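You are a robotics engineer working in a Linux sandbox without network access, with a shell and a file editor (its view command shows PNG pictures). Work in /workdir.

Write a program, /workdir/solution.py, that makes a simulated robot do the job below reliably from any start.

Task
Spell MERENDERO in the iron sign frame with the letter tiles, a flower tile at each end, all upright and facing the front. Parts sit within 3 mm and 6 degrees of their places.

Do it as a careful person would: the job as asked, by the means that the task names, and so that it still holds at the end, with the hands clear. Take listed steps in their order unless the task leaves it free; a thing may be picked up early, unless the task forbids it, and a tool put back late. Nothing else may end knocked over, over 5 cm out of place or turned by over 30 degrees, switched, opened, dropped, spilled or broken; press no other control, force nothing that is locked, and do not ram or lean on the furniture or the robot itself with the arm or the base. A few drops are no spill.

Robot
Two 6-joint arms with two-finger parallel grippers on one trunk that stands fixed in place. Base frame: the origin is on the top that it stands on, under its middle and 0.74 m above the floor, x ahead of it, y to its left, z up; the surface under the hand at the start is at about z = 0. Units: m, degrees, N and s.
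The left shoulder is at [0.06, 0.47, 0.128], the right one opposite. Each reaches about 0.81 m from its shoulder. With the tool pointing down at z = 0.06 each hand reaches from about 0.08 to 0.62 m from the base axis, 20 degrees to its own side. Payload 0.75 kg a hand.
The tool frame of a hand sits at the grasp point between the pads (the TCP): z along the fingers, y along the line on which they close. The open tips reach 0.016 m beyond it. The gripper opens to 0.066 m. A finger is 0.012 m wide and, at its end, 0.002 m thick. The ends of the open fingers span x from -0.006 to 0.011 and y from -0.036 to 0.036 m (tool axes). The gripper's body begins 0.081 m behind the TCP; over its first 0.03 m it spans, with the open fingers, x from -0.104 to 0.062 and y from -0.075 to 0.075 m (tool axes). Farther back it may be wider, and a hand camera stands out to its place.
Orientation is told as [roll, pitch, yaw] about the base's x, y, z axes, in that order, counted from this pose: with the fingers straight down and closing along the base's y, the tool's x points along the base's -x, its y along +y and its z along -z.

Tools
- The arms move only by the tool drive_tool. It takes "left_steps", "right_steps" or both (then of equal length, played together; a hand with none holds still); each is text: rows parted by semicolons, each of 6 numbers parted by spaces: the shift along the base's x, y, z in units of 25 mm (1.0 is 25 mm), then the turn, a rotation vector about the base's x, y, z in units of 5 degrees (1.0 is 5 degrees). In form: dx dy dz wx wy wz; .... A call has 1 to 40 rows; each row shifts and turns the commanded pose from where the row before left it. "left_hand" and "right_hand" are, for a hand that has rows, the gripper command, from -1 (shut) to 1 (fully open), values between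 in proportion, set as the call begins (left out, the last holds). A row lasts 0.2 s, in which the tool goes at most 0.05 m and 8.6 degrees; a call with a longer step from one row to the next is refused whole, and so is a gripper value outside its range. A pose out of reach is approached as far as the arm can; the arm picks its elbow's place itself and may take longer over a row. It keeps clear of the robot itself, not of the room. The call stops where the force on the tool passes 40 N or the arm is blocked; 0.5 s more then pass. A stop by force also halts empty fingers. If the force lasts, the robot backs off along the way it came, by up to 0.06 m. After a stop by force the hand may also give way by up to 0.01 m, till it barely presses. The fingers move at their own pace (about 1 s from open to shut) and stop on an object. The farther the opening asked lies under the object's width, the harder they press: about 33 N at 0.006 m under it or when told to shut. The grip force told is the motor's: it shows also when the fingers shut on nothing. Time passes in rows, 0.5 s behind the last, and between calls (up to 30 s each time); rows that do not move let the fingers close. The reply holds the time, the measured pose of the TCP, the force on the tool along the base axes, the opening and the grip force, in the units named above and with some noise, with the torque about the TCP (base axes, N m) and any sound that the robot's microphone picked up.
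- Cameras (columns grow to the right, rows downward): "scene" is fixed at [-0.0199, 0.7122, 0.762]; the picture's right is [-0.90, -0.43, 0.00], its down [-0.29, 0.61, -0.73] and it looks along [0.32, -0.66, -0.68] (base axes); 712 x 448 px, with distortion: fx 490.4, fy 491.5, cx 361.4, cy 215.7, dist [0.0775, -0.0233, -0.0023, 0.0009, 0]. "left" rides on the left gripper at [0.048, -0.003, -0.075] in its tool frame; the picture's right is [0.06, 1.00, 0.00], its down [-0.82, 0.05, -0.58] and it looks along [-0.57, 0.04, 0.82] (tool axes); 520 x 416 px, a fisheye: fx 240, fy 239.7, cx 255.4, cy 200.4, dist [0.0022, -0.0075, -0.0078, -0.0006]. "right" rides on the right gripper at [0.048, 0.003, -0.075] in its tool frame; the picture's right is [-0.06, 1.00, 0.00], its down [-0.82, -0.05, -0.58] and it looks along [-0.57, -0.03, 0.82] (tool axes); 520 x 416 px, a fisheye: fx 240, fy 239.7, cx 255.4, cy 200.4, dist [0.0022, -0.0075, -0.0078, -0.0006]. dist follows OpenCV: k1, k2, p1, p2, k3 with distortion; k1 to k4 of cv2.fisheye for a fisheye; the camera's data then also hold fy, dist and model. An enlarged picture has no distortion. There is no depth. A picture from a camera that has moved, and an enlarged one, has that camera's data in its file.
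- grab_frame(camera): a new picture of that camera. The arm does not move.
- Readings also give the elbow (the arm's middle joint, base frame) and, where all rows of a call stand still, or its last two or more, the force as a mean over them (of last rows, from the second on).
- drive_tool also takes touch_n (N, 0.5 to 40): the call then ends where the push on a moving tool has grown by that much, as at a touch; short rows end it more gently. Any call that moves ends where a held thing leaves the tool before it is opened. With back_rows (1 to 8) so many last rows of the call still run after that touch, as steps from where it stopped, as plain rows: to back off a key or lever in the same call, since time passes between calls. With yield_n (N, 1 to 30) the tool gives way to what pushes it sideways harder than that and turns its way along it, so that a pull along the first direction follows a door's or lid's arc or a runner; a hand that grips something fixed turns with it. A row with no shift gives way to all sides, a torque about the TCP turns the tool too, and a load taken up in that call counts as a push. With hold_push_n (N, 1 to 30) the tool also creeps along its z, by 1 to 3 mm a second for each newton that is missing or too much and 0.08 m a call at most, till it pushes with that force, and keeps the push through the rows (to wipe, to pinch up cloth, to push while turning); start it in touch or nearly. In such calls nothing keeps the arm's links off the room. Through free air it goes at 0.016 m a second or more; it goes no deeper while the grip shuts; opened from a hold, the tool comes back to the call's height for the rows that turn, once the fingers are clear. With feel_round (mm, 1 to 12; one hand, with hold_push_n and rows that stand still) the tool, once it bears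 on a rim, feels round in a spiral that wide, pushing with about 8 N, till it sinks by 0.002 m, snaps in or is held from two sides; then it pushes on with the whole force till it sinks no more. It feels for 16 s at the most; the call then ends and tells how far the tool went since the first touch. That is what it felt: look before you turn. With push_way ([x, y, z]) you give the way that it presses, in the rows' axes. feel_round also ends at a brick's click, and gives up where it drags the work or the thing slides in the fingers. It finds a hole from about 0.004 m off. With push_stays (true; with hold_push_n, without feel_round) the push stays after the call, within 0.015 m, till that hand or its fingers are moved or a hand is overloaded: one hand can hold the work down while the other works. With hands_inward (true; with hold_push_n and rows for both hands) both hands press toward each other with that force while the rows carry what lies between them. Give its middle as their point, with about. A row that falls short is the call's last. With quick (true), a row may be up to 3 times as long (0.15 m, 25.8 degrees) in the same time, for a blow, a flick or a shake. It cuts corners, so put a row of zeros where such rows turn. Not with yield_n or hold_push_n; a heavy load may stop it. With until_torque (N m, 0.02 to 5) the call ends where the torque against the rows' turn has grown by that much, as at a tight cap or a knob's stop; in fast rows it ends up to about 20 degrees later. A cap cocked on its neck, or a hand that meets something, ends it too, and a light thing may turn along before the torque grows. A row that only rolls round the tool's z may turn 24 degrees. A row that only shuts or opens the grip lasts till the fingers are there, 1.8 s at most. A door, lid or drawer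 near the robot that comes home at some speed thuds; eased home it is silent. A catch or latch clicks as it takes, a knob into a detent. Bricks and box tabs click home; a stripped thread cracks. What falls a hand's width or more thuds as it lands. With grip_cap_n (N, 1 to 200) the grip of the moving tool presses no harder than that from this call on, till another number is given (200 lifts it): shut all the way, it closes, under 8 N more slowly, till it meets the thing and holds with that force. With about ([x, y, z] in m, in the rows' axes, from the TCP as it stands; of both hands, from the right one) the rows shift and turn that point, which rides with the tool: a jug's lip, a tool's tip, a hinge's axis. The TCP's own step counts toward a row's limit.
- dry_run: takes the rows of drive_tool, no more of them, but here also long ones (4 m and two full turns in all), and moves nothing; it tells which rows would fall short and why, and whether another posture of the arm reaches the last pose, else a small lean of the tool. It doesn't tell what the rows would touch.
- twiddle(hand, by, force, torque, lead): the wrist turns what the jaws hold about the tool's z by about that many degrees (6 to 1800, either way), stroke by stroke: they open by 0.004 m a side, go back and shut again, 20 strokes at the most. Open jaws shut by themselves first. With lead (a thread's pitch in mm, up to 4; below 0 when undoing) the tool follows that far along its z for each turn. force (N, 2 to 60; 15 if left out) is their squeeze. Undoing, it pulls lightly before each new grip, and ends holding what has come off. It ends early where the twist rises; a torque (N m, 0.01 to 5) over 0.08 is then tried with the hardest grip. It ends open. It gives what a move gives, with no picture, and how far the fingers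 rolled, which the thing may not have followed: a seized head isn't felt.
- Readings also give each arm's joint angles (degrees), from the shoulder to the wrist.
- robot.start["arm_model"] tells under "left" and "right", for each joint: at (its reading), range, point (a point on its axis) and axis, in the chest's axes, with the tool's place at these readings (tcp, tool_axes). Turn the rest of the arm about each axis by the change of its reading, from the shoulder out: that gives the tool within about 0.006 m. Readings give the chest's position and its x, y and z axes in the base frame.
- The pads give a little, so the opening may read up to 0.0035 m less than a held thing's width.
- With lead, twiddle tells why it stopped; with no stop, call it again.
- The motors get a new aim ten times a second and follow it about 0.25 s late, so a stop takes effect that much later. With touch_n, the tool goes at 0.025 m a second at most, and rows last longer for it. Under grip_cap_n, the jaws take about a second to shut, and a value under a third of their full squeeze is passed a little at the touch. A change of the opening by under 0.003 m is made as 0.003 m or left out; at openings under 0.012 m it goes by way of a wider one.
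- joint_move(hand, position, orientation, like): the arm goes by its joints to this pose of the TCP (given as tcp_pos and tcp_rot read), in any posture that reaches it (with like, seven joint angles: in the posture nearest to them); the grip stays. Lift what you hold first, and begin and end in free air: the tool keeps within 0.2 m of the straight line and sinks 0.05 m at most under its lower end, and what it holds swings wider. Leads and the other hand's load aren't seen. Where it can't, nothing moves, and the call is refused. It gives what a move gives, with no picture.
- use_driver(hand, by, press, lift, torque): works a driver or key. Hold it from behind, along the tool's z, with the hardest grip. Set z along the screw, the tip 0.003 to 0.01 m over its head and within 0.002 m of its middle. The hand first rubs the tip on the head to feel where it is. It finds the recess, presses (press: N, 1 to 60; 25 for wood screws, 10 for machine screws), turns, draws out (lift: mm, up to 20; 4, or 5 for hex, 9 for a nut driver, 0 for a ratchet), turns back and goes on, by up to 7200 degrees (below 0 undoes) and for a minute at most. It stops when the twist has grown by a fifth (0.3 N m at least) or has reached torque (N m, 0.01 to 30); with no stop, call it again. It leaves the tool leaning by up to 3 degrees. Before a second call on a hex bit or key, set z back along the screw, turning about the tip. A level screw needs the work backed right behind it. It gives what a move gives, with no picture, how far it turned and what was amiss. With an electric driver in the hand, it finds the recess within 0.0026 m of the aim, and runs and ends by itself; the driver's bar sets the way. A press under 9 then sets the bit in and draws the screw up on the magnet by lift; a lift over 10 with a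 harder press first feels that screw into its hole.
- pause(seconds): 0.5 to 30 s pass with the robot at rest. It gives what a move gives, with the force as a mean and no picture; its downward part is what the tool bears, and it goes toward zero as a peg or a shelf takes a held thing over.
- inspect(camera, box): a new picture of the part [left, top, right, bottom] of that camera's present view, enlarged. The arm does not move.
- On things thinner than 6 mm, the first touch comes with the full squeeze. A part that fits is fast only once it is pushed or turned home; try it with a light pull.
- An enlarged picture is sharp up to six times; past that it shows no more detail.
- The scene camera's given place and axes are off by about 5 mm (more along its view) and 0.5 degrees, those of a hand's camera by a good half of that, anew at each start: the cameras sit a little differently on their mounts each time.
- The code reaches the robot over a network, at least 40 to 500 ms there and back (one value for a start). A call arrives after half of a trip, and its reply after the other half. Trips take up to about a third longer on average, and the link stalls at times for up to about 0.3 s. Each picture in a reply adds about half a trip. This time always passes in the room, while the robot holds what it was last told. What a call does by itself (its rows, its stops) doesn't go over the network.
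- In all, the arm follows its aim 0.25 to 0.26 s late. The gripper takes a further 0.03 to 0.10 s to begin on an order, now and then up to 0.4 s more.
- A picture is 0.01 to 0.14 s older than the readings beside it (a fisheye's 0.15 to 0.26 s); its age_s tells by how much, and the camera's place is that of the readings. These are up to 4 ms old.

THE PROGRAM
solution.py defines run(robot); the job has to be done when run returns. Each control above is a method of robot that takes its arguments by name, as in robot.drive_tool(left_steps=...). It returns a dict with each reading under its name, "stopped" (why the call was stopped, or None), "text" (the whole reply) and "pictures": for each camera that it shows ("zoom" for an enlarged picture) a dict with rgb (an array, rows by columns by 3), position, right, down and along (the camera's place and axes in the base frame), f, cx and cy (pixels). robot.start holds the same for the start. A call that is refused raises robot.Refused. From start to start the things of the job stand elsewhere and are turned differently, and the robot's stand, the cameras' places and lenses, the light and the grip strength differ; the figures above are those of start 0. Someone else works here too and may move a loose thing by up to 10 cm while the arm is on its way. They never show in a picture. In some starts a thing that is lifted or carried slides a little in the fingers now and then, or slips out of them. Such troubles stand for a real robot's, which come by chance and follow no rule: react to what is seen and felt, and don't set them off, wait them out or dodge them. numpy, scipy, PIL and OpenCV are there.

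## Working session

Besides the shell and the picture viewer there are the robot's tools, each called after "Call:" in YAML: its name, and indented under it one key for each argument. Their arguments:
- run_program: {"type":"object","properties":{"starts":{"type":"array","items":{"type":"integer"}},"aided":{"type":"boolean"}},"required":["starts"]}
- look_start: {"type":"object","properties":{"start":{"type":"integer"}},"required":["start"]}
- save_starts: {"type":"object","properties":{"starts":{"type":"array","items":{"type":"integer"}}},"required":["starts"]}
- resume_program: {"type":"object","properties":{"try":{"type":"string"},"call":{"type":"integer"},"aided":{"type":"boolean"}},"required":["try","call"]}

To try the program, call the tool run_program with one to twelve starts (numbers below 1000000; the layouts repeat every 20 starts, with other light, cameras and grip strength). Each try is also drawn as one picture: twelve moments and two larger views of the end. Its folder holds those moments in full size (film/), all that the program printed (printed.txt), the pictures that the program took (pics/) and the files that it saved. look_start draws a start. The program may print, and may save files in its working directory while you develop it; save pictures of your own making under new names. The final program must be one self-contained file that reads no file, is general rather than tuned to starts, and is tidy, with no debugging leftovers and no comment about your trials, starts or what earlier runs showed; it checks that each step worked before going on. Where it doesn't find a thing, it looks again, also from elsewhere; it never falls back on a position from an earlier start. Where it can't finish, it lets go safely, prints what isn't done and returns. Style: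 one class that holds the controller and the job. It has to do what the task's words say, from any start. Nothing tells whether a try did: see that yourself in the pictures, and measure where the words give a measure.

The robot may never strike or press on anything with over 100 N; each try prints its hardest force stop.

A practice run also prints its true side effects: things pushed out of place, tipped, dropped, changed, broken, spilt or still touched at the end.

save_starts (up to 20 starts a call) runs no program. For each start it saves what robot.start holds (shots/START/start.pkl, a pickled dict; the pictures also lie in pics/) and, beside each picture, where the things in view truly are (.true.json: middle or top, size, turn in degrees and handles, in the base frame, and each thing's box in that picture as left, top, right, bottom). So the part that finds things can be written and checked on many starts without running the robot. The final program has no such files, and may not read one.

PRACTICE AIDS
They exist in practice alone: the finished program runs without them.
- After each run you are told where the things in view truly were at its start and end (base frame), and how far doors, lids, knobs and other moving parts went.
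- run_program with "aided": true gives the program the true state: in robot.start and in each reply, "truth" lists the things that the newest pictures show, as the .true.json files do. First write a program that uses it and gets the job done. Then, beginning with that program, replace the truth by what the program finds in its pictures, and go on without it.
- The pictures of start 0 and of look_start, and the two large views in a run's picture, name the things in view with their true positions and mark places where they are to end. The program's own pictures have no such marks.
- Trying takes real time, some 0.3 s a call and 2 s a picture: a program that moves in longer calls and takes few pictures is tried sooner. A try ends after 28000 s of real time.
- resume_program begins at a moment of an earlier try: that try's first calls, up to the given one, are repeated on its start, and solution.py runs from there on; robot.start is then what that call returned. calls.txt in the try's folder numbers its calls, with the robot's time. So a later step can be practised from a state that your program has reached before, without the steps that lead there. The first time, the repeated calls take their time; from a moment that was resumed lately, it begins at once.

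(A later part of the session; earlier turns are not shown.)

```bash
cd /workdir; sed -n 420,900p dev/core.py
```

```text
        normal[which[hit]] = planes[entries[hit].argmax(1), :3]
    return depth, body, normal


# ---------------------------------------------------------------- grasps

def new_grasp(closing, approach, pinch, cost):
    """A pose of the tool in a tile's axes; the fingertips meet at pinch.

    The grasp is used within a reach, and with the fingers pointing down by at least a dip.
    """
    rotation = np.c_[np.cross(closing, approach), closing, approach]
    width = abs(closing @ TILE)
    return Record(tool=rigid(np.array(pinch) * MM - rotation @ PINCH, rotation), width=width, cost=cost,
                  opening=min(width + 34 * MM, 58 * MM), ajar=width + AJAR, reach=EASY_REACH, dip=0.45)


def seat(slot, lift=0.0):
    """A tile's pose in a slot, in the frame's axes."""
    return rigid(((slot - (len(SIGN) - 1) / 2) * PITCH, 0, SLOT_FLOOR + TILE[2] / 2 + lift))


def all_grasps():
    """Tiles are held by their faces; grasps by the edges reach farther and turn fallen tiles."""
    grasps = []
    for side in (1, -1):
        closing = np.array([0, side, 0])
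        for lean in (-10, 0, 10, 20, 30, 40, 55, 65):
            approach = turn(-closing * lean * DEG) @ (0, 0, -1)
            grasps.append(new_grasp(closing, approach, (0, 0, 13), ((lean - 8) / 25) ** 2))
        closing = np.array([side, 0, 0])
        for lean in range(-165, 181, 15):
            approach = about(0, lean * DEG) @ (0, 0, -1)
            depth = np.sign(approach[1].round(3)) * max(3 - 5.2 * abs(approach[2]), -0.5)
            for height in ([0] if abs(lean) == 90 else [-28 * np.sign(approach[2])]):
                grasps.append(new_grasp(closing, approach, (0, depth, height), 4 + abs(approach[2])))
    return grasps


GRASPS = all_grasps()
RELAY = 4  # cost of resting a tile on the table to change the arm or the grasp


# ---------------------------------------------------------------- pictures

def camera_pose(picture):
    axes = np.c_[picture["right"], picture["down"], picture["along"]]
    return rigid(picture["position"], Rotation.from_matrix(axes).as_matrix())


def project(picture, points):
    """Pixels of points given in the camera's axes."""
    x, y, z = np.moveaxis(points, -1, 0)
    if picture.get("model") == "fisheye":
        radius = np.hypot(x, y) + 1e-12
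        angle = np.arctan2(radius, z)
        scale = angle * np.polyval([*picture["dist"][::-1], 1], np.minimum(angle, 1.4) ** 2) / radius
        u, v = x * scale, y * scale
    else:
        u, v = x / np.maximum(z, 1e-4), y / np.maximum(z, 1e-4)
        if picture.get("dist") is not None:
            k1, k2, p1, p2, k3 = picture["dist"]
            r2 = np.minimum(u * u + v * v, 1.5)
            gain = np.polyval([k3, k2, k1, 1], r2)
            u, v = (u * gain + 2 * p1 * u * v + p2 * (r2 + 2 * u * u),
                    v * gain + p1 * (r2 + 2 * v * v) + 2 * p2 * u * v)
    return np.stack([picture["cx"] + picture["f"] * u, picture["cy"] + picture.get("fy", picture["f"]) * v], -1)


def in_picture(picture, pixels, border=3):
    height, width = picture["rgb"].shape[:2]
    inside = ((pixels > border) & (pixels < (width - 1 - border, height - 1 - border))).all(-1)
    if picture.get("model") == "fisheye":
        inside &= np.linalg.norm(pixels - (picture["cx"], picture["cy"]), axis=-1) < 0.47 * width - border
    return inside


def sample(image, pixels):
    """Image values at a two-dimensional array of pixels."""
    pixels = np.clip(pixels, -1e4, 1e4).astype(np.float32)
    return cv2.remap(image, pixels[..., 0], pixels[..., 1], cv2.INTER_LINEAR, borderMode=cv2.BORDER_REPLICATE)


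def log_colours(rgb):
    logs = np.log(np.asarray(rgb, np.float32) + 8)
    return np.stack([logs.mean(-1), logs[..., 0] - logs[..., 1], logs[..., 1] - logs[..., 2]], -1)


def plain_colours(logs):
    green = logs[..., 0] + (logs[..., 2] - logs[..., 1]) / 3
    return np.exp(np.stack([green + logs[..., 1], green, green - logs[..., 2]], -1)) - 8


def table_colour(colours, fallback):
    """The green of the table top, which sets a picture's white balance."""
    some = colours.reshape(-1, 3)[::5]
    green = (some[:, 0] > 4) & (np.abs(some[:, 1] + 0.08) < 0.09) & (np.abs(some[:, 2] - 0.25) < 0.14)
    return np.median(some[green], 0) if green.mean() > 0.04 else fallback


def look_shares(colours, table):
    """For each look, and last for none of them, how likely each pixel shows it."""
    *odds, blue = [np.exp(-0.5 * (((colours - table - look[:3]) / look[3:]) ** 2).sum(-1)) / look[3:].prod()
                   for look in np.float32([*LOOKS.values(), BLUE_PRINT])]
    odds[WHITE] += blue
    odds = np.array(odds + [np.ones_like(blue)], np.float32)
    return odds / odds.sum(0)


def distance_field(area):
    """Each pixel's distance from an area, negative within it, and the slopes of that distance."""
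    outside, inside = (cv2.distanceTransform(mask.astype(np.uint8), cv2.DIST_L2, 5) for mask in (~area, area))
    distance = cv2.GaussianBlur(np.clip(outside - inside, -200, 200), (0, 0), 1)
    return np.dstack([distance, *np.gradient(distance)[::-1]])


def edge_responses(view, edges, offsets):
    """How strongly the picture shows each expected edge at these pixel offsets across it."""
    across = edges.across[:, None]
    line = edges.pixels[:, None] + across * offsets[:, None]
    along = across[..., ::-1] * (1, -1)
    slope = sum(sample(view.smooth, line + shift * along + across) - sample(view.smooth, line + shift * along - across)
                for shift in (-1.5, 0, 1.5)) / 3
    means = np.array([look[:3] for look in LOOKS.values()]) + view.table
    ahead, behind = (plain_colours(means[looks] + np.outer(np.log(shades), (1, 0, 0)))
                     for looks, shades in zip(edges.looks.T, edges.shades.T))
    step, grey = ahead - behind, unit(ahead + behind)
    light = grey * (step * grey).sum(1, keepdims=True)
    by_hue = edges.strong & (edges.looks != DARK).all(1)
    faint = by_hue & (edges.looks == WHITE).any(1)  # a tile may be lighter or darker than what is behind it
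    responses = (slope * unit(step - np.where(faint, 1, 0.92 * by_hue)[:, None] * light)[:, None]).sum(2)
    responses[faint] = (2 * responses + 0.15 * np.abs((slope * grey[:, None]).sum(2)))[faint]
    return np.where(np.linalg.norm(step, axis=1)[:, None] > 1, responses, np.linalg.norm(slope, axis=2))


def nearest_peaks(view, edges, reach):
    """Offset in pixels and strength of the contrast nearest to each expected edge."""
    offsets = np.arange(-reach - 0.5, reach + 0.6, 0.5)
    responses = edge_responses(view, edges, offsets)
    before, middle, after = responses[:, :-2], responses[:, 1:-1], responses[:, 2:]
    peaks = np.where((middle >= before) & (middle > after), middle.clip(0), 0)
    best = np.arange(len(peaks)), (peaks * np.exp(-0.5 * (offsets[1:-1] / reach) ** 2)).argmax(1)
    between = 0.25 * (after - before)[best] / np.maximum((2 * middle - before - after)[best], 1e-3)
    return offsets[1:-1][best[1]] + between.clip(-0.3, 0.3), peaks[best]


def best_guess(score, size, rounds, random):
    """Cross-entropy search over standard normal variables; score takes guesses and the round."""
    mean, scatter = np.zeros(size), np.eye(size) * 1.3
    for step in range(rounds):
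        guesses = random.multivariate_normal(mean, scatter, 300, method="cholesky")
        guesses[0] = mean
        best = guesses[np.argsort(score(guesses, step) - 0.004 * (guesses ** 2).sum(1))[-25:]]
        mean, scatter = best.mean(0), 1.5 * np.cov(best.T) + 0.002 * np.eye(size)
    return mean


def outline_poses(outlines, random):
    """Poses of a tile that fill its outlines in several views, the best first.

    An outline is a camera's pose and points of the tile on the plane z = 1 of that camera.
    """
    ways = np.array([(np.cos(angle), np.sin(angle)) for angle in np.arange(0, 360, 15) * DEG]).T
    extents = [(inverse(camera), (points @ ways).max(0)) for camera, points in outlines]
    rays = [unit(camera[:3, :3] @ np.r_[points.mean(0), 1]) for camera, points in outlines]
    across = [np.eye(3) - np.outer(ray, ray) for ray in rays]
    middle = np.linalg.solve(sum(across), sum(part @ camera[:3, 3] for part, (camera, _) in zip(across, outlines)))

    def misses(twist, start):
        corners, excess = carry(start @ nudge(twist), CORNERS), []
        for to_camera, extent in extents:
            local = carry(to_camera, corners)
            excess += list(((local[:, :2] / local[:, 2:] @ ways).max(0) - extent) * local[0, 2])
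        partly_hidden = np.maximum(excess, 0) / 2
        return np.r_[excess - partly_hidden, 3 * np.minimum(corners[:, 2], 0)] / MM

    fits = []
    for rotation in Rotation.from_quat(random.normal(size=(30, 4))).as_matrix():
        start = rigid(middle, rotation)
        fit = least_squares(misses, np.zeros(6), loss="soft_l1", x_scale=spread(1, 2), max_nfev=40, args=(start,))
        fits.append((fit.cost, start @ nudge(fit.x)))
    poses = []
    for _, pose in sorted(fits, key=lambda entry: entry[0]):
        if all(cdist(carry(pose, CORNERS), carry(other, CORNERS)).min(1).max() > 4 * MM for other in poses):
            poses.append(pose)
    return poses


def best_block(inside, around, size):
    """Score and pose of the level rectangle that gathers most evidence on and round it."""
    u, v = (np.mgrid[-54:55, -54:55] * CELL).astype(np.float32)
    best = -np.inf, None
    for yaw in np.arange(0, 180, 3) * DEG:
        beyond = np.maximum(np.abs(u * np.cos(yaw) + v * np.sin(yaw)) - size[0] / 2,
                            np.abs(v * np.cos(yaw) - u * np.sin(yaw)) - size[1] / 2)
        scores = sum(cv2.filter2D(evidence, -1, mask.astype(np.float32), borderType=cv2.BORDER_CONSTANT)
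                     for evidence, mask in ((inside, beyond < 0), (around, (beyond > 0) & (beyond < 0.03))))
        cell = np.unravel_index(scores.argmax(), scores.shape)
        if scores[cell] > best[0]:
            best = scores[cell], rigid(TABLE_GRID[cell], about(2, yaw))
    return best[0] * CELL ** 2 / size[0] / size[1], best[1]


# ---------------------------------------------------------------- letters

ALPHABET = "MERNDO*"
GLYPH_ART = """
............ ............ ............ ............ ............ ............ .....++.....
............ +#####++#+.. ............ ++++....+++. .+#####+.... ............ .....++.....
.++.....+++. .+##+....#.. .+##++##+... .+##+....#.. ..##+++##+.. ..+#+.+##... ....+##+....
.###...+##+. .+##.....+.. .+##...##+.. .+###+...#.. ..##...+##+. .+##....##.. .+########+.
.++#...###.. .+##........ .+##...##+.. .+++##...#.. ..##....###. .##.....##+. .+###++###+.
.+.#+..+##.. .+##+..+.... .+##...##+.. .++.###..#.. ..##....###. .##.....+##. .+#+####+#+.
.+.##.#.+#.. .+###++#.... .+##++###... .++..##+.#.. ..##....###. .##.....+##. +##########+
.+..##+.+#.. .+##+..#.... .+##+###.... .++..+##+#.. ..##....###. .##.....+##. +##########+
.+..##..+#.. .+##+....... .+##.+##+... .++...+###.. ..##....###. .##.....##+. .+#+####+#+.
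.#..+#..##+. .+##+....... .+##..+##+.. .++....###.. ..##....##+. .+#+....##.. .+###++###+.
.+......+++. .+##+....++. .+##...###.. .++.....##.. ..##...+##+. ..+#...+#+.. .+########+.
............ .+##+++++++. +###+..+##++ ++++.....#.. .+##+++#+... ....++++.... ....+##+....
............ ++++++++++.. ............ ............ ............ ............ .....++.....
............ ............ ............ ............ ............ ............ .....++.....
"""
GLYPHS = [cv2.resize(np.float32([["#+.".index(mark) for mark in row] for row in GLYPH_ART.split()[k::len(ALPHABET)]]),
                     None, fx=2, fy=2) for k in range(len(ALPHABET))]
LEGIBLE = 0.75  # least likeness at which a glyph counts as read
UPENDED_HANDICAP = np.array([1 if letter in "O*" else 0.02 for letter in ALPHABET])  # these two read either way up
FACE_GRID = np.array([[(x, -4, z) for x in np.arange(-14.5, 15)] for z in np.arange(16.5, -17, -1)]) * MM


def likenesses(face):
    """How well the middle of a tile's face, at one pixel to the millimetre, matches each glyph."""
    grey = cv2.GaussianBlur(np.ascontiguousarray(face).mean(2), (0, 0), 0.7)
    return np.array([cv2.matchTemplate(grey, glyph, cv2.TM_CCOEFF_NORMED).max() for glyph in GLYPHS])


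class Setback(Exception):
    """A step did not work out; the job can go on from a fresh look."""


class SignSetter:
    """Finds the frame and the tiles, reads the tiles and sets them in their slots."""

    def __init__(self, robot):
        self.robot = robot
        self.random = np.random.default_rng(0)
        self.state, self.covariance = np.zeros(0), np.zeros((0, 0))
        self.arms = [self.new_arm("left", 1), self.new_arm("right", -1)]
        self.arms[0].other, self.arms[1].other = self.arms[::-1]
        self.scene_eye = self.new_thing(None, None, camera_pose(robot.start["pictures"]["scene"]), spread(5, 0.5))
        self.frame, self.racks, self.tiles = None, [], []
        self.facing_known = self.tiles_read = False
        self.failures = 0  # setbacks since a tile was last set
        self.at_rest = True
        self.table_colours = {}
        self.take_readings(robot.start)
        for arm in self.arms:
            arm.aim = arm.q

    # ------------------------------------------------------------ the filter

    def new_states(self, deviations):
        self.state = np.r_[self.state, np.zeros(len(deviations))]
        self.covariance = block_diag(self.covariance, np.diag(np.square(deviations)))
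        return slice(len(self.state) - len(deviations), len(self.state))

    def new_thing(self, kind, parent, base, deviations, **more):
        """Something that lies at `base` on its parent, but for a small unknown twist."""
        return Record(kind=kind, parent=parent, base=base, at=self.new_states(deviations), **more)

    def new_tile(self, parent, base, deviations):
        return self.new_thing("tile", parent, base, deviations, scores=np.zeros(len(ALPHABET)),
                              letter=None, slot=None, missed=0)

    def new_arm(self, name, side):
        start = self.robot.start
        arm = Record(kind="arm", name=name, side=side, shoulder=np.array([0.06, 0.47 * side, 0.128]),
                     offsets=self.new_states(np.array([1, 0.6, 0.6, 2, 2, 2]) * DEG),
                     sag=self.new_states(np.array([0, 0.6, 0.6, 0.6, 0.6, 0.3]) * DEG), q=None, held=None,
                     in_step=False, heading=np.zeros(6), lag=LAG.copy(),
                     lag_doubt=np.eye(4) * LAG_SPREAD[..., None] ** 2)
        arm.tool = self.new_thing("hand", arm, np.eye(4), WOBBLE)
        mount = inverse(read_pose(start, name)) @ camera_pose(start["pictures"][name])
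        arm.eye = self.new_thing(None, arm.tool, mount, spread(2, 0.25))
        arm.fingers = [self.new_thing(kind, arm.tool, np.eye(4), spread((0, 0.15, 0), 0))
                       for kind in ("finger+", "finger-")]
        return arm

    def locate(self, thing, state=None):
        """A thing's pose, and the twist about the base's origin that each state entry gives it."""
        state = self.state if state is None else state
        if thing is None:
            return np.eye(4), np.zeros((6, len(state)))
        if thing.kind == "arm":
            q = thing.q + state[thing.offsets] + state[thing.sag] * thing.levers
            twists = np.zeros((6, len(state)))
            twists[:, thing.offsets] = joint_twists(thing.shoulder, q)
            twists[:, thing.sag] = twists[:, thing.offsets] * thing.levers
            return tool_pose(thing.shoulder, q), twists
        pose, twists = self.locate(thing.parent, state)
        pose = pose @ thing.base @ nudge(state[thing.at])
        twists[:, thing.at] = adjoint(pose)
        return pose, twists

    def pose(self, thing):
        return self.locate(thing)[0]

    def loosen(self, thing, deviations, keep=1.0, pivot=(0, 0, 0)):
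        """Adds doubt about a thing's pose, keeping only a share of what is known of it."""
        self.state[thing.at] *= keep
        self.covariance[thing.at] *= np.reshape(keep, (-1, 1))
        self.covariance[:, thing.at] *= keep
        root = adjoint(rigid(pivot)) * deviations
        self.covariance[thing.at, thing.at] += root @ root.T

    def attach(self, thing, parent, pose=None):
        """Lets a thing ride on a new parent from now on, at a new pose if one is given."""
        present, twists = self.locate(thing)
        pose = present if pose is None else pose
        carrier, carrier_twists = self.locate(parent)
        change = np.eye(len(self.state))
        change[thing.at] = adjoint(inverse(pose)) @ (twists - carrier_twists)
        self.covariance = change @ self.covariance @ change.T
        self.state[thing.at] = 0
        thing.parent, thing.base = parent, inverse(carrier) @ pose

    def take_readings(self, reply):
        self.at_rest = False
        for arm in self.arms:
            arm.read = read_pose(reply, arm.name)
            q = joint_angles(arm.shoulder, arm.read)
            if arm.q is not None:
                keep = wobble_kept(q - arm.q)
                self.loosen(arm.tool, WOBBLE * np.sqrt(1 - keep ** 2), keep)
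            arm.q, arm.levers = q, gravity_levers(arm.shoulder, q)
            arm.width = reply[arm.name + "_gripper_width"]
            for finger, side in zip(arm.fingers, (1, -1)):
                finger.base = rigid((0, side * arm.width / 2, 0))

    # ------------------------------------------------------------ seeing

    def things(self):
        return [thing for thing in [self.frame, *self.racks, *self.tiles] if thing is not None]

    def robot_parts(self, arms, state=None):
        parts = [("mast", np.eye(4))]
        for arm in self.arms:
            parts.append(("foot", rigid(arm.shoulder * (1, 1, 0))))
        for arm in arms:
            parts += [("link", link) for link in link_poses(arm.shoulder, arm.q)[:2]]
            parts += [(part.kind, self.locate(part, state)[0]) for part in [arm.tool, *arm.fingers]]
        return parts

    def scene(self, state=None, without=(), arms=None):
        """All solids in the base's axes, for casting rays."""
        parts = [(thing.kind, self.locate(thing, state)[0]) for thing in self.things()
                 if not any(thing is other for other in without)]
        scene = Record(planes=[], centres=[], radii=[], looks=[], shades=[])
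        for kind, pose in parts + [("table", np.eye(4))] + self.robot_parts(arms or self.arms, state):
            form = SHAPES[kind]
            normals = form.planes[..., :3] @ pose[:3, :3].T
            planes = np.dstack([normals, form.planes[..., 3] - normals @ pose[:3, 3]])
            scene.planes += [faces[:count] for faces, count in zip(planes, form.faces)]
            scene.centres += list(carry(pose, form.bounds.mean(1)))
            scene.radii += list(np.linalg.norm(np.ptp(form.bounds, axis=1), axis=1) / 2)
            scene.looks += form.looks
            scene.shades += form.shades
        scene.centres, scene.radii = np.array(scene.centres), np.array(scene.radii)
        scene.looks, scene.shades = np.array(scene.looks + [UNKNOWN]), np.array(scene.shades + [(1, 1)])
        return scene

    def new_view(self, arm, picture):
        """Prepares a picture of an arm's camera, or of the scene camera if arm is None."""
        eye, holder = (arm.eye, arm.read) if arm else (self.scene_eye, np.eye(4))
        smooth = cv2.GaussianBlur(picture["rgb"].astype(np.float32), (0, 0), 0.7)
        colours = log_colours(smooth)
        table = table_colour(colours, self.table_colours.get(eye.at.start, np.array([4.9, -0.08, 0.25])))
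        self.table_colours[eye.at.start] = table
        return Record(picture=picture, eye=eye, lens=inverse(holder @ eye.base) @ camera_pose(picture),
                      smooth=smooth, table=table, shares=look_shares(colours, table))

    def camera(self, view, state=None):
        return self.locate(view.eye, state)[0] @ view.lens

    def edges(self, view, group, state):
        """Points on the visible edges of some things, what lies beside them, and their slopes in the state."""
        eye, eye_twists = self.locate(view.eye, state)
        to_camera, origin = inverse(eye @ view.lens), (eye @ view.lens)[:3, 3]
        placed = [self.locate(thing, state) for thing in group]
        edges = joined([rim_points(thing.kind, pose, origin, view.picture["f"], owner)
                        for owner, (thing, (pose, _)) in enumerate(zip(group, placed))])
        local = carry(to_camera, edges.points)
        edges.pixels = project(view.picture, local)
        edges = subset(edges, in_picture(view.picture, edges.pixels) & (local[:, 2] > 0.01))
        scene = self.scene(state)
        edges = subset(edges, cast_rays(scene, origin, edges.rays)[0] > edges.distances - 0.5 * MM)

        hits = [cast_rays(scene, origin, unit(edges.rays + edges.sides * offset / view.picture["f"]))
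                for offset in (2.5, -2.5)]
        depths, bodies, normals = (np.stack(pair, 1) for pair in zip(*hits))
        edges.looks = scene.looks[bodies]
        edges.shades = np.where(normals[..., 2] > 0.6, scene.shades[bodies, 0], scene.shades[bodies, 1])
        read = np.array([thing.kind == "tile" and thing.letter is not None for thing in group])[edges.owners]
        known = (edges.looks != UNKNOWN).all(1)
        edges.strong = known & (edges.looks[:, 0] != edges.looks[:, 1]) & ~edges.printed
        edges.shades[~edges.strong & edges.narrow] = 1  # glazed faces may be lighter or darker
        edges.shades[edges.printed] = (0.3, 0.8)
        shaded = (edges.looks[:, 0] == DARK) & (edges.shades[:, 0] != edges.shades[:, 1])
        banded = edges.printed & read & (edges.looks == WHITE).all(1)
        lone = read & (edges.looks == (UNKNOWN, WHITE)).all(1) & (depths[:, 0] > edges.distances + 0.08)
        edges.looks[lone], edges.shades[lone] = WHITE, 1
        edges.telling = (edges.strong | banded | lone) & (edges.points[:, 2] > 1.5 * MM)  # shadows blur a thing's foot
        edges = subset(edges, (edges.strong | banded | lone | known & ~edges.printed & (shaded | edges.narrow))
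                       & (depths.min(1) > edges.distances - 0.02))

        steps = np.stack([project(view.picture, carry(to_camera, edges.points + 1e-5 * axis)) - edges.pixels
                          for axis in np.eye(3)], 2) / 1e-5
        across = unit((steps @ edges.directions[..., None])[..., 0])[:, ::-1] * (1, -1)
        edges.across = across * np.sign((across * (steps @ edges.sides[..., None])[..., 0]).sum(1))[:, None]
        twists = np.array([own - eye_twists for _, own in placed])
        edges.moves = np.dstack([steps, np.cross(edges.points[:, None], steps)]) @ twists[edges.owners]
        edges.slopes = (edges.across[..., None] * edges.moves).sum(1)
        edges.doubts = np.sqrt(np.abs((edges.slopes @ self.covariance * edges.slopes).sum(1)))
        edges.scales = view.picture["f"] / edges.distances * MM
        return subset(edges, ~edges.repeated | (edges.doubts < 6 * edges.scales))

    def main_modes(self, slopes, count=7):
        """The changes of state, one deviation each, that move these pixels most."""
        values, vectors = np.linalg.eigh(self.covariance)
        root = vectors * np.sqrt(np.maximum(values, 0))
        moved = slopes @ root
        return root @ np.linalg.eigh(moved.T @ moved)[1][:, -count:]

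    def fit_colours(self, view, edges, doubt):
        """The change of state that brings the points beside the edges into areas of their colours."""
        usual = np.cumsum(edges.strong) % (edges.strong.sum() // 250 + 1) == 0
        edges = subset(edges, edges.strong & (usual | edges.ends))
        modes = self.main_modes(edges.slopes, 14)
        moves = np.tile(edges.moves @ modes, (2, 1, 1))
        pixels = np.vstack([edges.pixels + offset * edges.across for offset in (2.5, -2.5)])
        looks = edges.looks.T.ravel()
        fields = {look: distance_field(view.shares.argmax(0) == look) for look in set(looks)}
        guesses = self.random.normal(size=(24, modes.shape[1])) * np.linspace(0, 1.5, 24)[:, None]
        for width in np.geomspace(doubt, 2, 16):
            places = pixels + np.moveaxis(moves @ guesses.T, 2, 0)
            found = np.zeros((*places.shape[:2], 3))
            for look, field in fields.items():
                found[:, looks == look] = sample(field, places[:, looks == look])
            misses = np.maximum(found[..., 0] + 1.5, 0) * in_picture(view.picture, places)
            slopes = np.einsum("gpi,pim->gpm", found[..., 1:], moves)
            weighted = slopes * (np.where(misses > 0, 0.05, 0) / (1 + (misses / width) ** 2) ** 2)[..., None]
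            normal = np.swapaxes(weighted, 1, 2) @ slopes + 1.5 * np.eye(modes.shape[1])
            guesses -= np.linalg.solve(normal, ((weighted * misses[..., None]).sum(1) + guesses)[..., None])[..., 0]
        costs = np.where(in_picture(view.picture, places), np.minimum(misses / 3, 1), 0.5).mean(1)
        return modes @ guesses[(costs + 0.002 * (guesses ** 2).sum(1)).argmin()]

    def fit_responses(self, view, edges, shift, weights, reach):
        """A further change of state that lays the edges on the strongest contrasts near them."""
        offsets = np.arange(-reach, reach + 0.1, 0.5)
        gains = np.log1p(np.maximum(edge_responses(view, edges, offsets), 0) / 4).astype(np.float32)
        modes = self.main_modes(edges.slopes) * shift
        moves, rows = edges.slopes @ modes, np.arange(len(gains))
        blurs = np.geomspace(reach / 2, 0.5, 7)

        def score(guesses, step):
            columns = np.clip(np.rint((guesses @ moves.T + reach) * 2), 0, len(offsets) - 1).astype(int)
            return ndimage.gaussian_filter1d(gains, blurs[step], axis=1)[rows, columns] @ weights / weights.sum()

        return modes @ best_guess(score, modes.shape[1], len(blurs), self.random)

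    def fit(self, view, group):
        """Fits things to a picture. Gives the new filter state and how much of each outline was found."""
        state = self.state.copy()
        result = Record(state=self.state, covariance=self.covariance, found=np.zeros(len(group)),
                        counts=np.zeros(len(group)), ends=np.ones(len(group)), total=0.0)
        for stage in ("colours", "responses", "wide", "narrow"):
            edges = self.edges(view, group, state)
            if edges.telling.sum() < 10:
                return result
            _, line, counts = np.unique(edges.lines, return_inverse=True, return_counts=True)
            telling = edges.telling
            deviation = np.hypot(0.3, 0.15 * edges.scales) * np.where(telling, 1, np.where(edges.narrow, 3, 1.7))
```

```bash
cd /workdir; sed -n 900,1330p dev/core.py
```

```text
            deviation = np.hypot(0.3, 0.15 * edges.scales) * np.where(telling, 1, np.where(edges.narrow, 3, 1.7))
            weights = 1 / deviation ** 2 / np.maximum(counts[line] / 3, 1)
            doubt = max(np.percentile(edges.doubts, 95), 0.7 * edges.doubts[edges.ends].max(initial=0))
            if stage == "colours":
                if doubt > 4 and edges.strong.sum() >= 10:
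                    state += self.fit_colours(view, edges, doubt)
            elif stage == "responses":
                if doubt > 1:
                    shift = min(1, 4 / doubt)
                    state += self.fit_responses(view, edges, shift, np.sqrt(weights), np.ceil(3 * doubt * shift))
            else:
                reach = np.round(np.clip(np.median(edges.scales), 2, 4) * (1.5 if stage == "wide" else 1))
                offsets, strength = nearest_peaks(view, edges, reach)
                weights *= strength ** 2 / (strength ** 2 + 36)
                measured = offsets + edges.slopes @ (state - self.state)
                for width in (4, 2.5, 2):
                    misses = measured - edges.slopes @ (state - self.state)
                    robust = weights / (1 + (misses / deviation / width) ** 2) ** 2
                    information = edges.slopes.T @ (edges.slopes * robust[:, None])
                    covariance = np.linalg.solve(np.eye(len(state)) + self.covariance @ information, self.covariance)
                    state = self.state + covariance @ edges.slopes.T @ (robust * measured)
        good = (np.abs(misses) < np.maximum(1.7, edges.scales)) & (strength > 4.5)
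        result.state, result.covariance, result.total = state, (covariance + covariance.T) / 2, good[telling].mean()
        result.counts = np.bincount(edges.owners[telling], minlength=len(group))
        result.found = np.bincount(edges.owners[telling], good[telling], len(group)) / np.maximum(result.counts, 1)
        ends = telling & edges.ends
        result.ends = (np.bincount(edges.owners[ends], good[ends], len(group)) + 2) / (
            np.bincount(edges.owners[ends], minlength=len(group)) + 2)
        result.edges, result.good, result.misses, result.strength = edges, good, misses, strength  # dev
        return result

    def observe(self, view):
        """Takes in a picture. Each thing's `seen` then tells if it was there, or is None if it was out of
        view; `ends` is the share of its ends that was in place, and `confirmed` tells that both are good."""
        group = self.things()
        result = self.fit(view, group)
        if result.counts.any() and result.total < 0.7:
            mount = view.eye.parent or view.eye
            self.loosen(mount, 3 * WOBBLE)
            second = self.fit(view, group)
            if second.total > result.total and np.linalg.norm((second.state - self.state)[mount.at][:3]) < 8 * MM:
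                result = second
        for thing, found, count, ends in zip(group, result.found, result.counts, result.ends):
            thing.seen, thing.ends = (bool(found > 0.5) if count >= 10 else None), ends
            thing.match = found  # dev
            thing.confirmed = bool(thing.seen and ends > 0.5)
        agreeing = [thing for thing in group if thing.seen is not False]
        if any(thing.seen for thing in group):
            if len(agreeing) < len(group):
                result = self.fit(view, agreeing)
            self.state, self.covariance = result.state, result.covariance
        return view

    def take_picture(self, arm, points=None):
        """A new view; given points, it is enlarged to show just them."""
        name = arm.name if arm else "scene"
        if not self.at_rest:
            self.take_readings(self.robot.pause(seconds=0.5))
            self.at_rest = True
        if points is None:
            return self.new_view(arm, self.robot.grab_frame(camera=name)["pictures"][name])
        whole = self.robot.start["pictures"][name]
        pixels = project(whole, carry(inverse(self.pose(arm.eye if arm else self.scene_eye)), points))
        size = np.array(whole["rgb"].shape[1::-1])
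        half = np.clip(np.ptp(pixels, axis=0).max() / 2 + 12, *((45, 140) if arm else (45, 200)))
        centre = np.clip((pixels.min(0) + pixels.max(0)) / 2, half, size - half)
        box = [int(value) for value in np.r_[centre - half, centre + half]]
        return self.new_view(arm, self.robot.inspect(camera=name, box=box)["pictures"]["zoom"])

    def look(self, arm, points=None):
        return self.observe(self.take_picture(arm, points))

    def from_above(self, view, height, without=()):
        """For each look, how much a view shows it at the cells of a level plane, where nothing known is in the way."""
        cells = TABLE_GRID + (0, 0, height)
        scene, camera = self.scene(without=without), self.camera(view)
        local = carry(inverse(camera), cells)
        pixels = project(view.picture, local)
        rays = (cells - camera[:3, 3]).reshape(-1, 3)
        depths, bodies, _ = cast_rays(scene, camera[:3, 3], unit(rays))
        clear = ~np.isin(scene.looks[bodies], (WHITE, UNKNOWN)) & (depths > np.linalg.norm(rays, axis=1))
        clear = clear.reshape(cells.shape[:2])
        clear &= in_picture(view.picture, pixels) & (local[..., 2] > 0)
        return np.array([sample(share, pixels) * clear for share in view.shares])

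    def face_print(self, view, pose, scene):
        """The front of a tile at this pose, rectified, and which of its points are in view."""
        camera = self.camera(view)
        points = carry(pose, FACE_GRID)
        rays = points - camera[:3, 3]
        distance = np.linalg.norm(rays, axis=-1)
        local = carry(inverse(camera), points)
        pixels = project(view.picture, local)
        depth = cast_rays(scene, camera[:3, 3], unit(rays).reshape(-1, 3))[0].reshape(distance.shape)
        clear = (depth > distance - MM) & in_picture(view.picture, pixels) & (local[..., 2] > 0)
        sharpness = unit(rays.mean((0, 1))) @ pose[:3, 1] * view.picture["f"] / distance.mean() * MM
        return sample(view.smooth, pixels), clear, sharpness

    # ------------------------------------------------------------ moving

    def joints_for(self, arm, pose):
        """The joint readings at which the tool truly has this pose."""
        keep = wobble_kept(joint_angles(arm.shoulder, pose) - joint_angles(arm.shoulder, self.pose(arm.tool)))
        q = joint_angles(arm.shoulder, pose @ inverse(nudge(keep * self.state[arm.tool.at])))
        q -= self.state[arm.offsets]
        return q - self.state[arm.sag] * gravity_levers(arm.shoulder, q)

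    def within_reach(self, arm, pose):
        """The pose, drawn toward the shoulder as far as need be."""
        wrist = carry(pose, (0, 0, -HAND)) - arm.shoulder
        share = min(1, np.sqrt(max(REACH ** 2 - wrist[2] ** 2, 0)) / np.hypot(*wrist[:2]))
        return rigid(wrist * (1, 1, 0) * (share - 1)) @ pose

    def strain(self, arm, pose, reach=EASY_REACH):
        """How near a pose takes the arm to its limits; infinite beyond them."""
        span = np.linalg.norm(carry(pose, (0, 0, -HAND)) - arm.shoulder)
        if span > reach:
            return np.inf
        q = joint_angles(arm.shoulder, pose)
        room = np.minimum(q - JOINT_RANGE[0], JOINT_RANGE[1] - q).min()
        if room < 2 * DEG:
            return np.inf
        twisted = 0.3 * q[3] ** 2 + 0.05 * abs(q[5])
        return (max(0, span - 0.54) / 0.04) ** 2 + max(0, 1 - room / (20 * DEG)) ** 2 + twisted

    def follow(self, arm, path, opening=None, free=True):
        """Drives an arm through joint readings, aiming past each by the friction of its joints."""
        aim, q, moved, rows = arm.aim, arm.q, np.zeros(6, bool), []
        for goal in path:
            goal = np.clip(goal, JOINT_RANGE[0] - DEG, JOINT_RANGE[1] + DEG)
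            moving = np.abs(goal - q) > 0.04 * DEG
            arm.heading = np.where(moving, np.sign(goal - q), arm.heading)
            lag = (arm.lag * lag_terms(gravity_levers(arm.shoulder, goal), arm.heading)).sum(1)
            next_aim = np.where(moving, goal + lag, aim)
            rows += rows_between(arm.shoulder, aim, next_aim)
            aim, q, moved = next_aim, np.where(moving, goal, q), moved | moving
        before = arm.q
        self.drive(arm, rows, opening)
        arm.aim = aim
        if free:
            self.learn_friction(arm, moved, arm.q - before)

    def drive(self, arm, rows, opening=None):
        """Runs rows, with a new opening if the hand is empty; a stop or a lost tile is a setback."""
        hand = {}
        if opening is not None and not arm.held:
            hand[arm.name + "_hand"] = float(np.clip(2 * opening / FULL_OPENING - 1, -1, 1))
        for first in range(0, len(rows), 40):
            text = "; ".join(" ".join(f"{value:.4f}" for value in row) for row in rows[first:first + 40])
            reply = self.robot.drive_tool(**{arm.name + "_steps": text}, **hand)
            self.take_readings(reply)
            trouble = reply["stopped"] or any("as far as" in key for key in reply) and "out of reach"
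            if arm.held and arm.width < 3 * MM:
                self.forget(arm.held)
                arm.held, trouble = None, "a tile slipped out of its fingers"
            if trouble:
                arm.aim, arm.heading, arm.in_step = arm.q, np.zeros(6), False
                raise Setback(f"the {arm.name} arm stopped: {trouble}")

    def learn_friction(self, arm, moved, change):
        arm.lag_doubt += np.diag(np.square([0.03, 0, 0.02, 0])) * DEG ** 2 * (1.05 - wobble_kept(change) ** 2)
        wrist = carry(tool_pose(arm.shoulder, arm.q), (0, 0, -HAND))
        slopes = adjoint(rigid(-wrist)) @ joint_twists(arm.shoulder, arm.q)
        scatter = np.minimum(JITTER * np.linalg.norm(np.linalg.pinv(slopes)[:, :3], axis=1), DEG) + 0.07 * DEG
        for joint, terms in enumerate(lag_terms(arm.levers, arm.heading)):
            if moved[joint]:
                doubt = arm.lag_doubt[joint]
                gain = doubt @ terms / (terms @ doubt @ terms + scatter[joint] ** 2)
                arm.lag[joint] += gain * (arm.aim[joint] - arm.q[joint] - terms @ arm.lag[joint])
                doubt -= np.outer(gain, terms @ doubt)

    def grip(self, arm, opening):
        self.drive(arm, [np.zeros(6)], opening)

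    def straight(self, arm, *poses, speed=0.1, **options):
        """Moves the tool along lines through some poses."""
        way = eased([self.pose(arm.tool), *poses], speed)
        self.follow(arm, [self.joints_for(arm, self.within_reach(arm, step)) for step in way], **options)

    def settle(self, arm, pose, point, tolerance):
        """Corrects the tool's pose till a point that rides on it is where it should be."""
        for _ in range(3):
            present = self.pose(arm.tool)
            if (np.linalg.norm((carry(present, point) - carry(pose, point)) * (1, 1, 0.6)) < tolerance
                    and np.linalg.norm(turn_vector(present[:3, :3].T @ pose[:3, :3])) < 1.5 * DEG):
                return
            self.straight(arm, pose)

    def cruising(self, arm, pose):
        """The pose, lifted till the hand and its load pass over everything."""
        points = hand_points(arm.width)[0]
        if arm.held:
            points = np.vstack([points, carry(arm.held.base, SKINS["tile"])])
        return self.within_reach(arm, raised(pose, max(0, CRUISE - carry(pose, points)[:, 2].min())))

    def flight(self, arm, pose):
        """Joint readings that take the hand up, over everything and down to a pose."""
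        present = self.pose(arm.tool)
        first, last = (joint_angles(arm.shoulder, self.cruising(arm, end)) for end in (present, pose))
        shares = np.linspace(0, 1, 2 + int(np.abs(last - first).max() / (8 * DEG)))
        over = [self.cruising(arm, tool_pose(arm.shoulder, first + share * (last - first))) for share in shares]
        return [self.joints_for(arm, self.within_reach(arm, step)) for step in eased([present, *over, pose], 0.2)]

    def passes(self, arm, path):
        """Whether an arm keeps well clear of the other arm and of the trunk all along a path."""
        centres, radii = arm_balls(arm.other.shoulder, arm.other.q)
        own, own_radii = (np.concatenate(part) for part in zip(*[arm_balls(arm.shoulder, q) for q in path]))
        room = np.minimum((cdist(own, centres) - radii).min(1), np.hypot(own[:, 0], own[:, 1]))
        return (room - own_radii).min() > 0.04

    def fly(self, arm, pose, opening=None):
        if not arm.in_step:
            self.get_in_step(arm)
        self.follow(arm, self.flight(arm, pose), opening)

    def travel(self, arm, pose, opening=None):
        """Flies to a pose, after sending the other arm away if it is in the way."""
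        if not self.passes(arm, self.flight(arm, pose)):
            self.park(arm.other)
        self.fly(arm, pose, opening)

    def get_in_step(self, arm):
        """Gives the arm an absolute aim, so that the rows start from a known command."""
        above = self.cruising(arm, self.pose(arm.tool))
        if above[2, 3] > self.pose(arm.tool)[2, 3] + 2 * MM:
            self.straight(arm, above, free=False)
        aim = arm.q
        pose = tool_pose(arm.shoulder, aim)
        angles = Rotation.from_matrix(pose[:3, :3] * (-1, 1, -1)).as_euler("xyz", degrees=True)
        self.take_readings(self.robot.joint_move(hand=arm.name, position=pose[:3, 3].tolist(),
                                                 orientation=angles.tolist()))
        arm.aim, arm.in_step = aim, True

    def park(self, arm):
        self.fly(arm, rigid((0.3, 0.53 * arm.side, 0.26), about(1, np.pi)))

    def boxes(self, without=None):
        """Everything that stands still, as boxes."""
        parts = [(thing.kind, self.pose(thing)) for thing in self.things() if thing is not without]
        poses, halves = [], []
        for kind, pose in parts + self.robot_parts([]) + [("table", np.eye(4))]:
            bounds = FRAME_BOXES if kind == "frame" else SHAPES[kind].bounds
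            poses += [pose @ rigid(corners.mean(0)) for corners in bounds]
            halves += list(np.ptp(bounds, axis=1) / 2)
        return np.array(poses), np.array(halves)

    def obstacles(self, without=None):
        """The same boxes, but for the table."""
        return [part[:-1] for part in self.boxes(without)]

    def viewpoints(self, point, normals, asides=(33, 10), heights=(45, 55, 65, 80), distances=(0.27,), arms=None):
        """Yields arms and tool poses from which a face at a point is seen well, the best first.

        Heights are the angles of the line of sight, asides those between it and the fingers.
        """
        found = []
        swings = [0, 180] + [sign * swing for swing in (20, 40, 58, 72, 100, 140) for sign in (1, -1)]
        for normal, swing, height in product(normals, swings, heights):
            sight = about(2, np.arctan2(normal[1], normal[0]) + swing * DEG) @ about(1, -(height + 90) * DEG)
            squareness = -sight[:, 2] @ normal
            for arm, aside, distance in product(arms or self.arms, asides, distances) if squareness > 0.2 else ():
                rotation = sight @ about(1, -aside * DEG) @ about(2, np.pi)
                pose = rigid(point - distance * sight[:, 2] - rotation @ arm.eye.base[:3, 3], rotation)
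                merit = squareness - 0.08 * self.strain(arm, pose) - 0.7 * distance - 0.4 * bool(arm.held)
                merit += self.whim(0.06)
                if merit > -1 and not (arm.held and aside > 10):
                    found.append((merit, arm, pose))
        boxes, (points, _) = self.boxes(), hand_points(FULL_OPENING)
        for _, arm, pose in sorted(found, key=lambda entry: -entry[0]):
            if gaps(boxes, carry(pose, points)).min() > (0.08 if arm.held else 0.03):
                yield arm, pose

    # ------------------------------------------------------------ finding the things

    def overview(self):
        """Views of the table from the scene camera and from both hands, held high."""
        views = []
        ahead, aside, yaw = LOOKOUTS[self.failures // 2 % len(LOOKOUTS)]
        for arm in self.arms:
            rotation = about(2, -arm.side * yaw * DEG) @ about(1, 173 * DEG)
            self.travel(arm, rigid((ahead, aside * arm.side, 0.36), rotation), FULL_OPENING)
        for arm in self.arms:
            views.append(self.take_picture(arm))
            result = self.fit(views[-1], arm.fingers)
            if result.total > 0.7:
                self.state, self.covariance = result.state, result.covariance
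        return views + [self.take_picture(None)]

    def agreement(self, views, group):
        """How many edge points of some things the views confirm, less those that they deny."""
        results = [self.fit(view, group) for view in views]
        return sum((result.found - 0.5) @ result.counts for result in results)

    def best_turn(self, views, thing, angle):
        """Turns a thing by the angle if that suits the views better; gives the margin."""
        group = [thing] + [tile for tile in self.tiles if tile.parent is thing]
        pose = self.pose(thing)
        straight = self.agreement(views, group)
        self.attach(thing, None, pose @ nudge((0, 0, 0, 0, 0, angle)))
        turned = self.agreement(views, group)
        if straight >= turned:
            self.attach(thing, None, pose)
        return abs(straight - turned)

    def best_pose(self, view, tile, poses, penalties):
        """Fits a tile to a view from each of some poses, till one fit is plainly right, and keeps the best."""
        trials = []
        for pose, penalty in zip(poses, penalties):
            self.attach(tile, tile.parent, pose)
            result = self.fit(view, [tile])
            trials.append((result.found[0] + 0.2 * result.ends[0] - penalty, self.locate(tile, result.state)[0]))
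            if trials[-1][0] > 1.05:
                break
        self.note('trials', np.array([t[0] for t in trials]))
        self.attach(tile, tile.parent, max(trials, key=lambda trial: trial[0])[1])

    def spot_frame(self, views):
        """The frame's rough pose, but for a half turn; None if no view shows it."""
        found = []
        for view in views:
            table, base, rack, _, dark, _ = self.from_above(view, FRAME_SIZE[2], self.things())
            found.append(best_block(base + 0.6 * dark - table - 0.5 * rack, 0.2 * table - base, FRAME_SIZE))
        score, pose = max(found, key=lambda entry: entry[0])
        return pose if score > 0.5 else None

    def spot_racks(self, views):
        found, poses = [], []
        for view in views:
            table, base, rack, white, _, _ = self.from_above(view, RACK_SIZE[2], self.things())
            inside = rack + 0.3 * white - table - base
            for _ in range(2):
                found.append(best_block(inside, 0.2 * table - rack - 0.2 * white, RACK_SIZE))
                inside[np.linalg.norm(TABLE_GRID - found[-1][1][:3, 3], axis=-1) < 0.11] = -1
        for score, pose in sorted(found, key=lambda entry: -entry[0]):
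            if score > 0.5 and all(np.linalg.norm(pose[:3, 3] - other[:3, 3]) > 0.13 for other in poses):
                poses.append(pose)
        return poses[:2]

    def find_racks(self, views):
        """Finds both racks, and supposes a tile at every place of them."""
        poses = self.spot_racks(views)
        self.racks = [self.new_thing("rack", None, pose, ON_TABLE) for pose in poses]
        self.tiles = [self.new_tile(rack, rigid(place), IN_RACK) for rack in self.racks for place in RACK_PLACES]
        for rack in self.racks:
            self.best_turn(views, rack, np.pi / 2)
            if self.pose(rack)[0, 1] < 0:  # the side toward the robot is read first
                self.attach(rack, None, self.pose(rack) @ HALF_TURN)
        confirmed = np.zeros(len(poses), bool)
        for view in sorted(views, key=lambda view: -self.agreement([view], self.things())):
            self.observe(view)
            confirmed |= [bool(rack.seen) for rack in self.racks]
        return confirmed.sum() == 2

    def find_frame(self, views):
        """Spots the frame and goes close to it; the first time, also to tell its open front from its back."""
        pose = self.spot_frame(views)
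        if pose is None and self.frame is None:
            return False
        pose = self.pose(self.frame) if pose is None else pose
        self.frame = self.frame or self.new_thing("frame", None, pose, ON_TABLE)
        self.attach(self.frame, None, pose if pose[:3, 0] @ self.pose(self.frame)[:3, 0] > 0 else pose @ HALF_TURN)
        self.loosen(self.frame, ON_TABLE, 0.0)
        middle = carry(pose, (0, 0, 0.05))
        sides = [pose[:3, :3] @ (0, 0.45 * side, 0.89) for side in (1, -1)]
        for arm, viewpoint in islice(self.viewpoints(middle, sides, [8]), 0, 20, 4):
            self.travel(arm, viewpoint, FULL_OPENING)
            views = [self.take_picture(arm), self.take_picture(arm, middle + [(-0.06, -0.06, 0), (0.06, 0.06, 0)])]
            margin = np.inf if self.facing_known else self.best_turn(views, self.frame, np.pi)
            self.note('margin', margin)
            if margin > 30 and self.observe(views[0]) and self.frame.confirmed:
                self.observe(views[1])
                self.facing_known = True
                return True
        return False

    def forget(self, tile):
        self.tiles = [other for other in self.tiles if other is not tile]

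    def check_tiles(self):
        """Looks at every tile that is not in a hand, and forgets those that are not where they were."""
        unchecked = [tile for tile in self.tiles if not any(arm.held is tile for arm in self.arms)]
        while unchecked:
            tile, pose = unchecked[0], self.pose(unchecked[0])
            for attempt in range(3):
                near = [other for other in unchecked if np.linalg.norm(self.pose(other)[:3, 3] - pose[:3, 3]) < 0.15]
                self.view_tiles(near, [pose[:3, 1], -pose[:3, 1]], attempt)
                self.note('check', [(other.letter, other.seen, round(other.match, 2), round(other.ends, 2)) for other in near])
                unchecked = [other for other in unchecked if not other.confirmed]
                if tile.confirmed:
                    break
            else:
                self.forget(unchecked.pop(0))

    def white_spots(self, views):
        """Places over the table where the views agree on white that no known tile explains, the plainest first."""
        for view in views:
            self.observe(view)
        heights = np.array([8, 22, 40, 65, 100]) * MM
        shares = np.array([[self.from_above(view, height) for view in views] for height in heights])
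        green = ndimage.binary_opening(shares[0, :, TABLE].max(0) > 0.6, iterations=2)
        table = cv2.fillConvexPoly(np.zeros(green.shape), cv2.convexHull(np.int32(np.argwhere(green)[:, ::-1])), 1)
        table = ndimage.binary_erosion(table, iterations=4).astype(np.float32)
        for (level, height), (k, view) in product(enumerate(heights), enumerate(views)):
            eye = self.camera(view)[:3, 3]
            behind = eye + (TABLE_GRID + (0, 0, height) - eye) * eye[2] / (eye[2] - height)
            shares[level, k] *= sample(table, (behind - TABLE_GRID[0, 0])[..., 1::-1] / CELL)
        clear = ndimage.minimum_filter(shares.sum(2), (1, 1, 3, 3))
        votes = ndimage.uniform_filter((clear * (1.5 * shares[:, :, WHITE] - 0.5)).sum(1), (1, 4, 4))
        spots = []
        while votes.max() > 0.25 and len(spots) < 7:
            level, *cell = np.unravel_index(votes.argmax(), votes.shape)
            self.note('spot', TABLE_GRID[tuple(cell)] + (0, 0, heights[level]), round(votes.max(), 2))
            spots.append(TABLE_GRID[tuple(cell)] + (0, 0, heights[level]))
            votes[:, np.linalg.norm(TABLE_GRID - TABLE_GRID[tuple(cell)], axis=-1) < 0.06] = 0
        return spots

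    def white_outline(self, view):
        """The outline of the largest white patch in an enlarged view that no known tile explains."""
        camera, scene, picture = self.camera(view), self.scene(), view.picture
        white = view.shares[WHITE, ::2, ::2] > 0.5
        rows, columns = 2 * np.indices(white.shape)
        points = np.dstack([columns - picture["cx"], rows - picture["cy"]]) / picture["f"]
        rays = unit(np.dstack([points, np.ones(white.shape)])) @ camera[:3, :3].T
        looks = scene.looks[cast_rays(scene, camera[:3, 3], rays.reshape(-1, 3))[1]].reshape(white.shape)
        white &= ~ndimage.binary_dilation(np.isin(looks, (WHITE, UNKNOWN)), iterations=3)
        patches = ndimage.label(ndimage.binary_closing(ndimage.binary_opening(white, iterations=2), iterations=3))[0]
        sizes = np.bincount(patches[patches > 0], minlength=1)
        return [(camera, points[patches == sizes.argmax()])] if sizes.max() > 150 else []

    def look_round(self, spot, bearings):
        """Yields an enlarged view of a spot from each of some bearings."""
```

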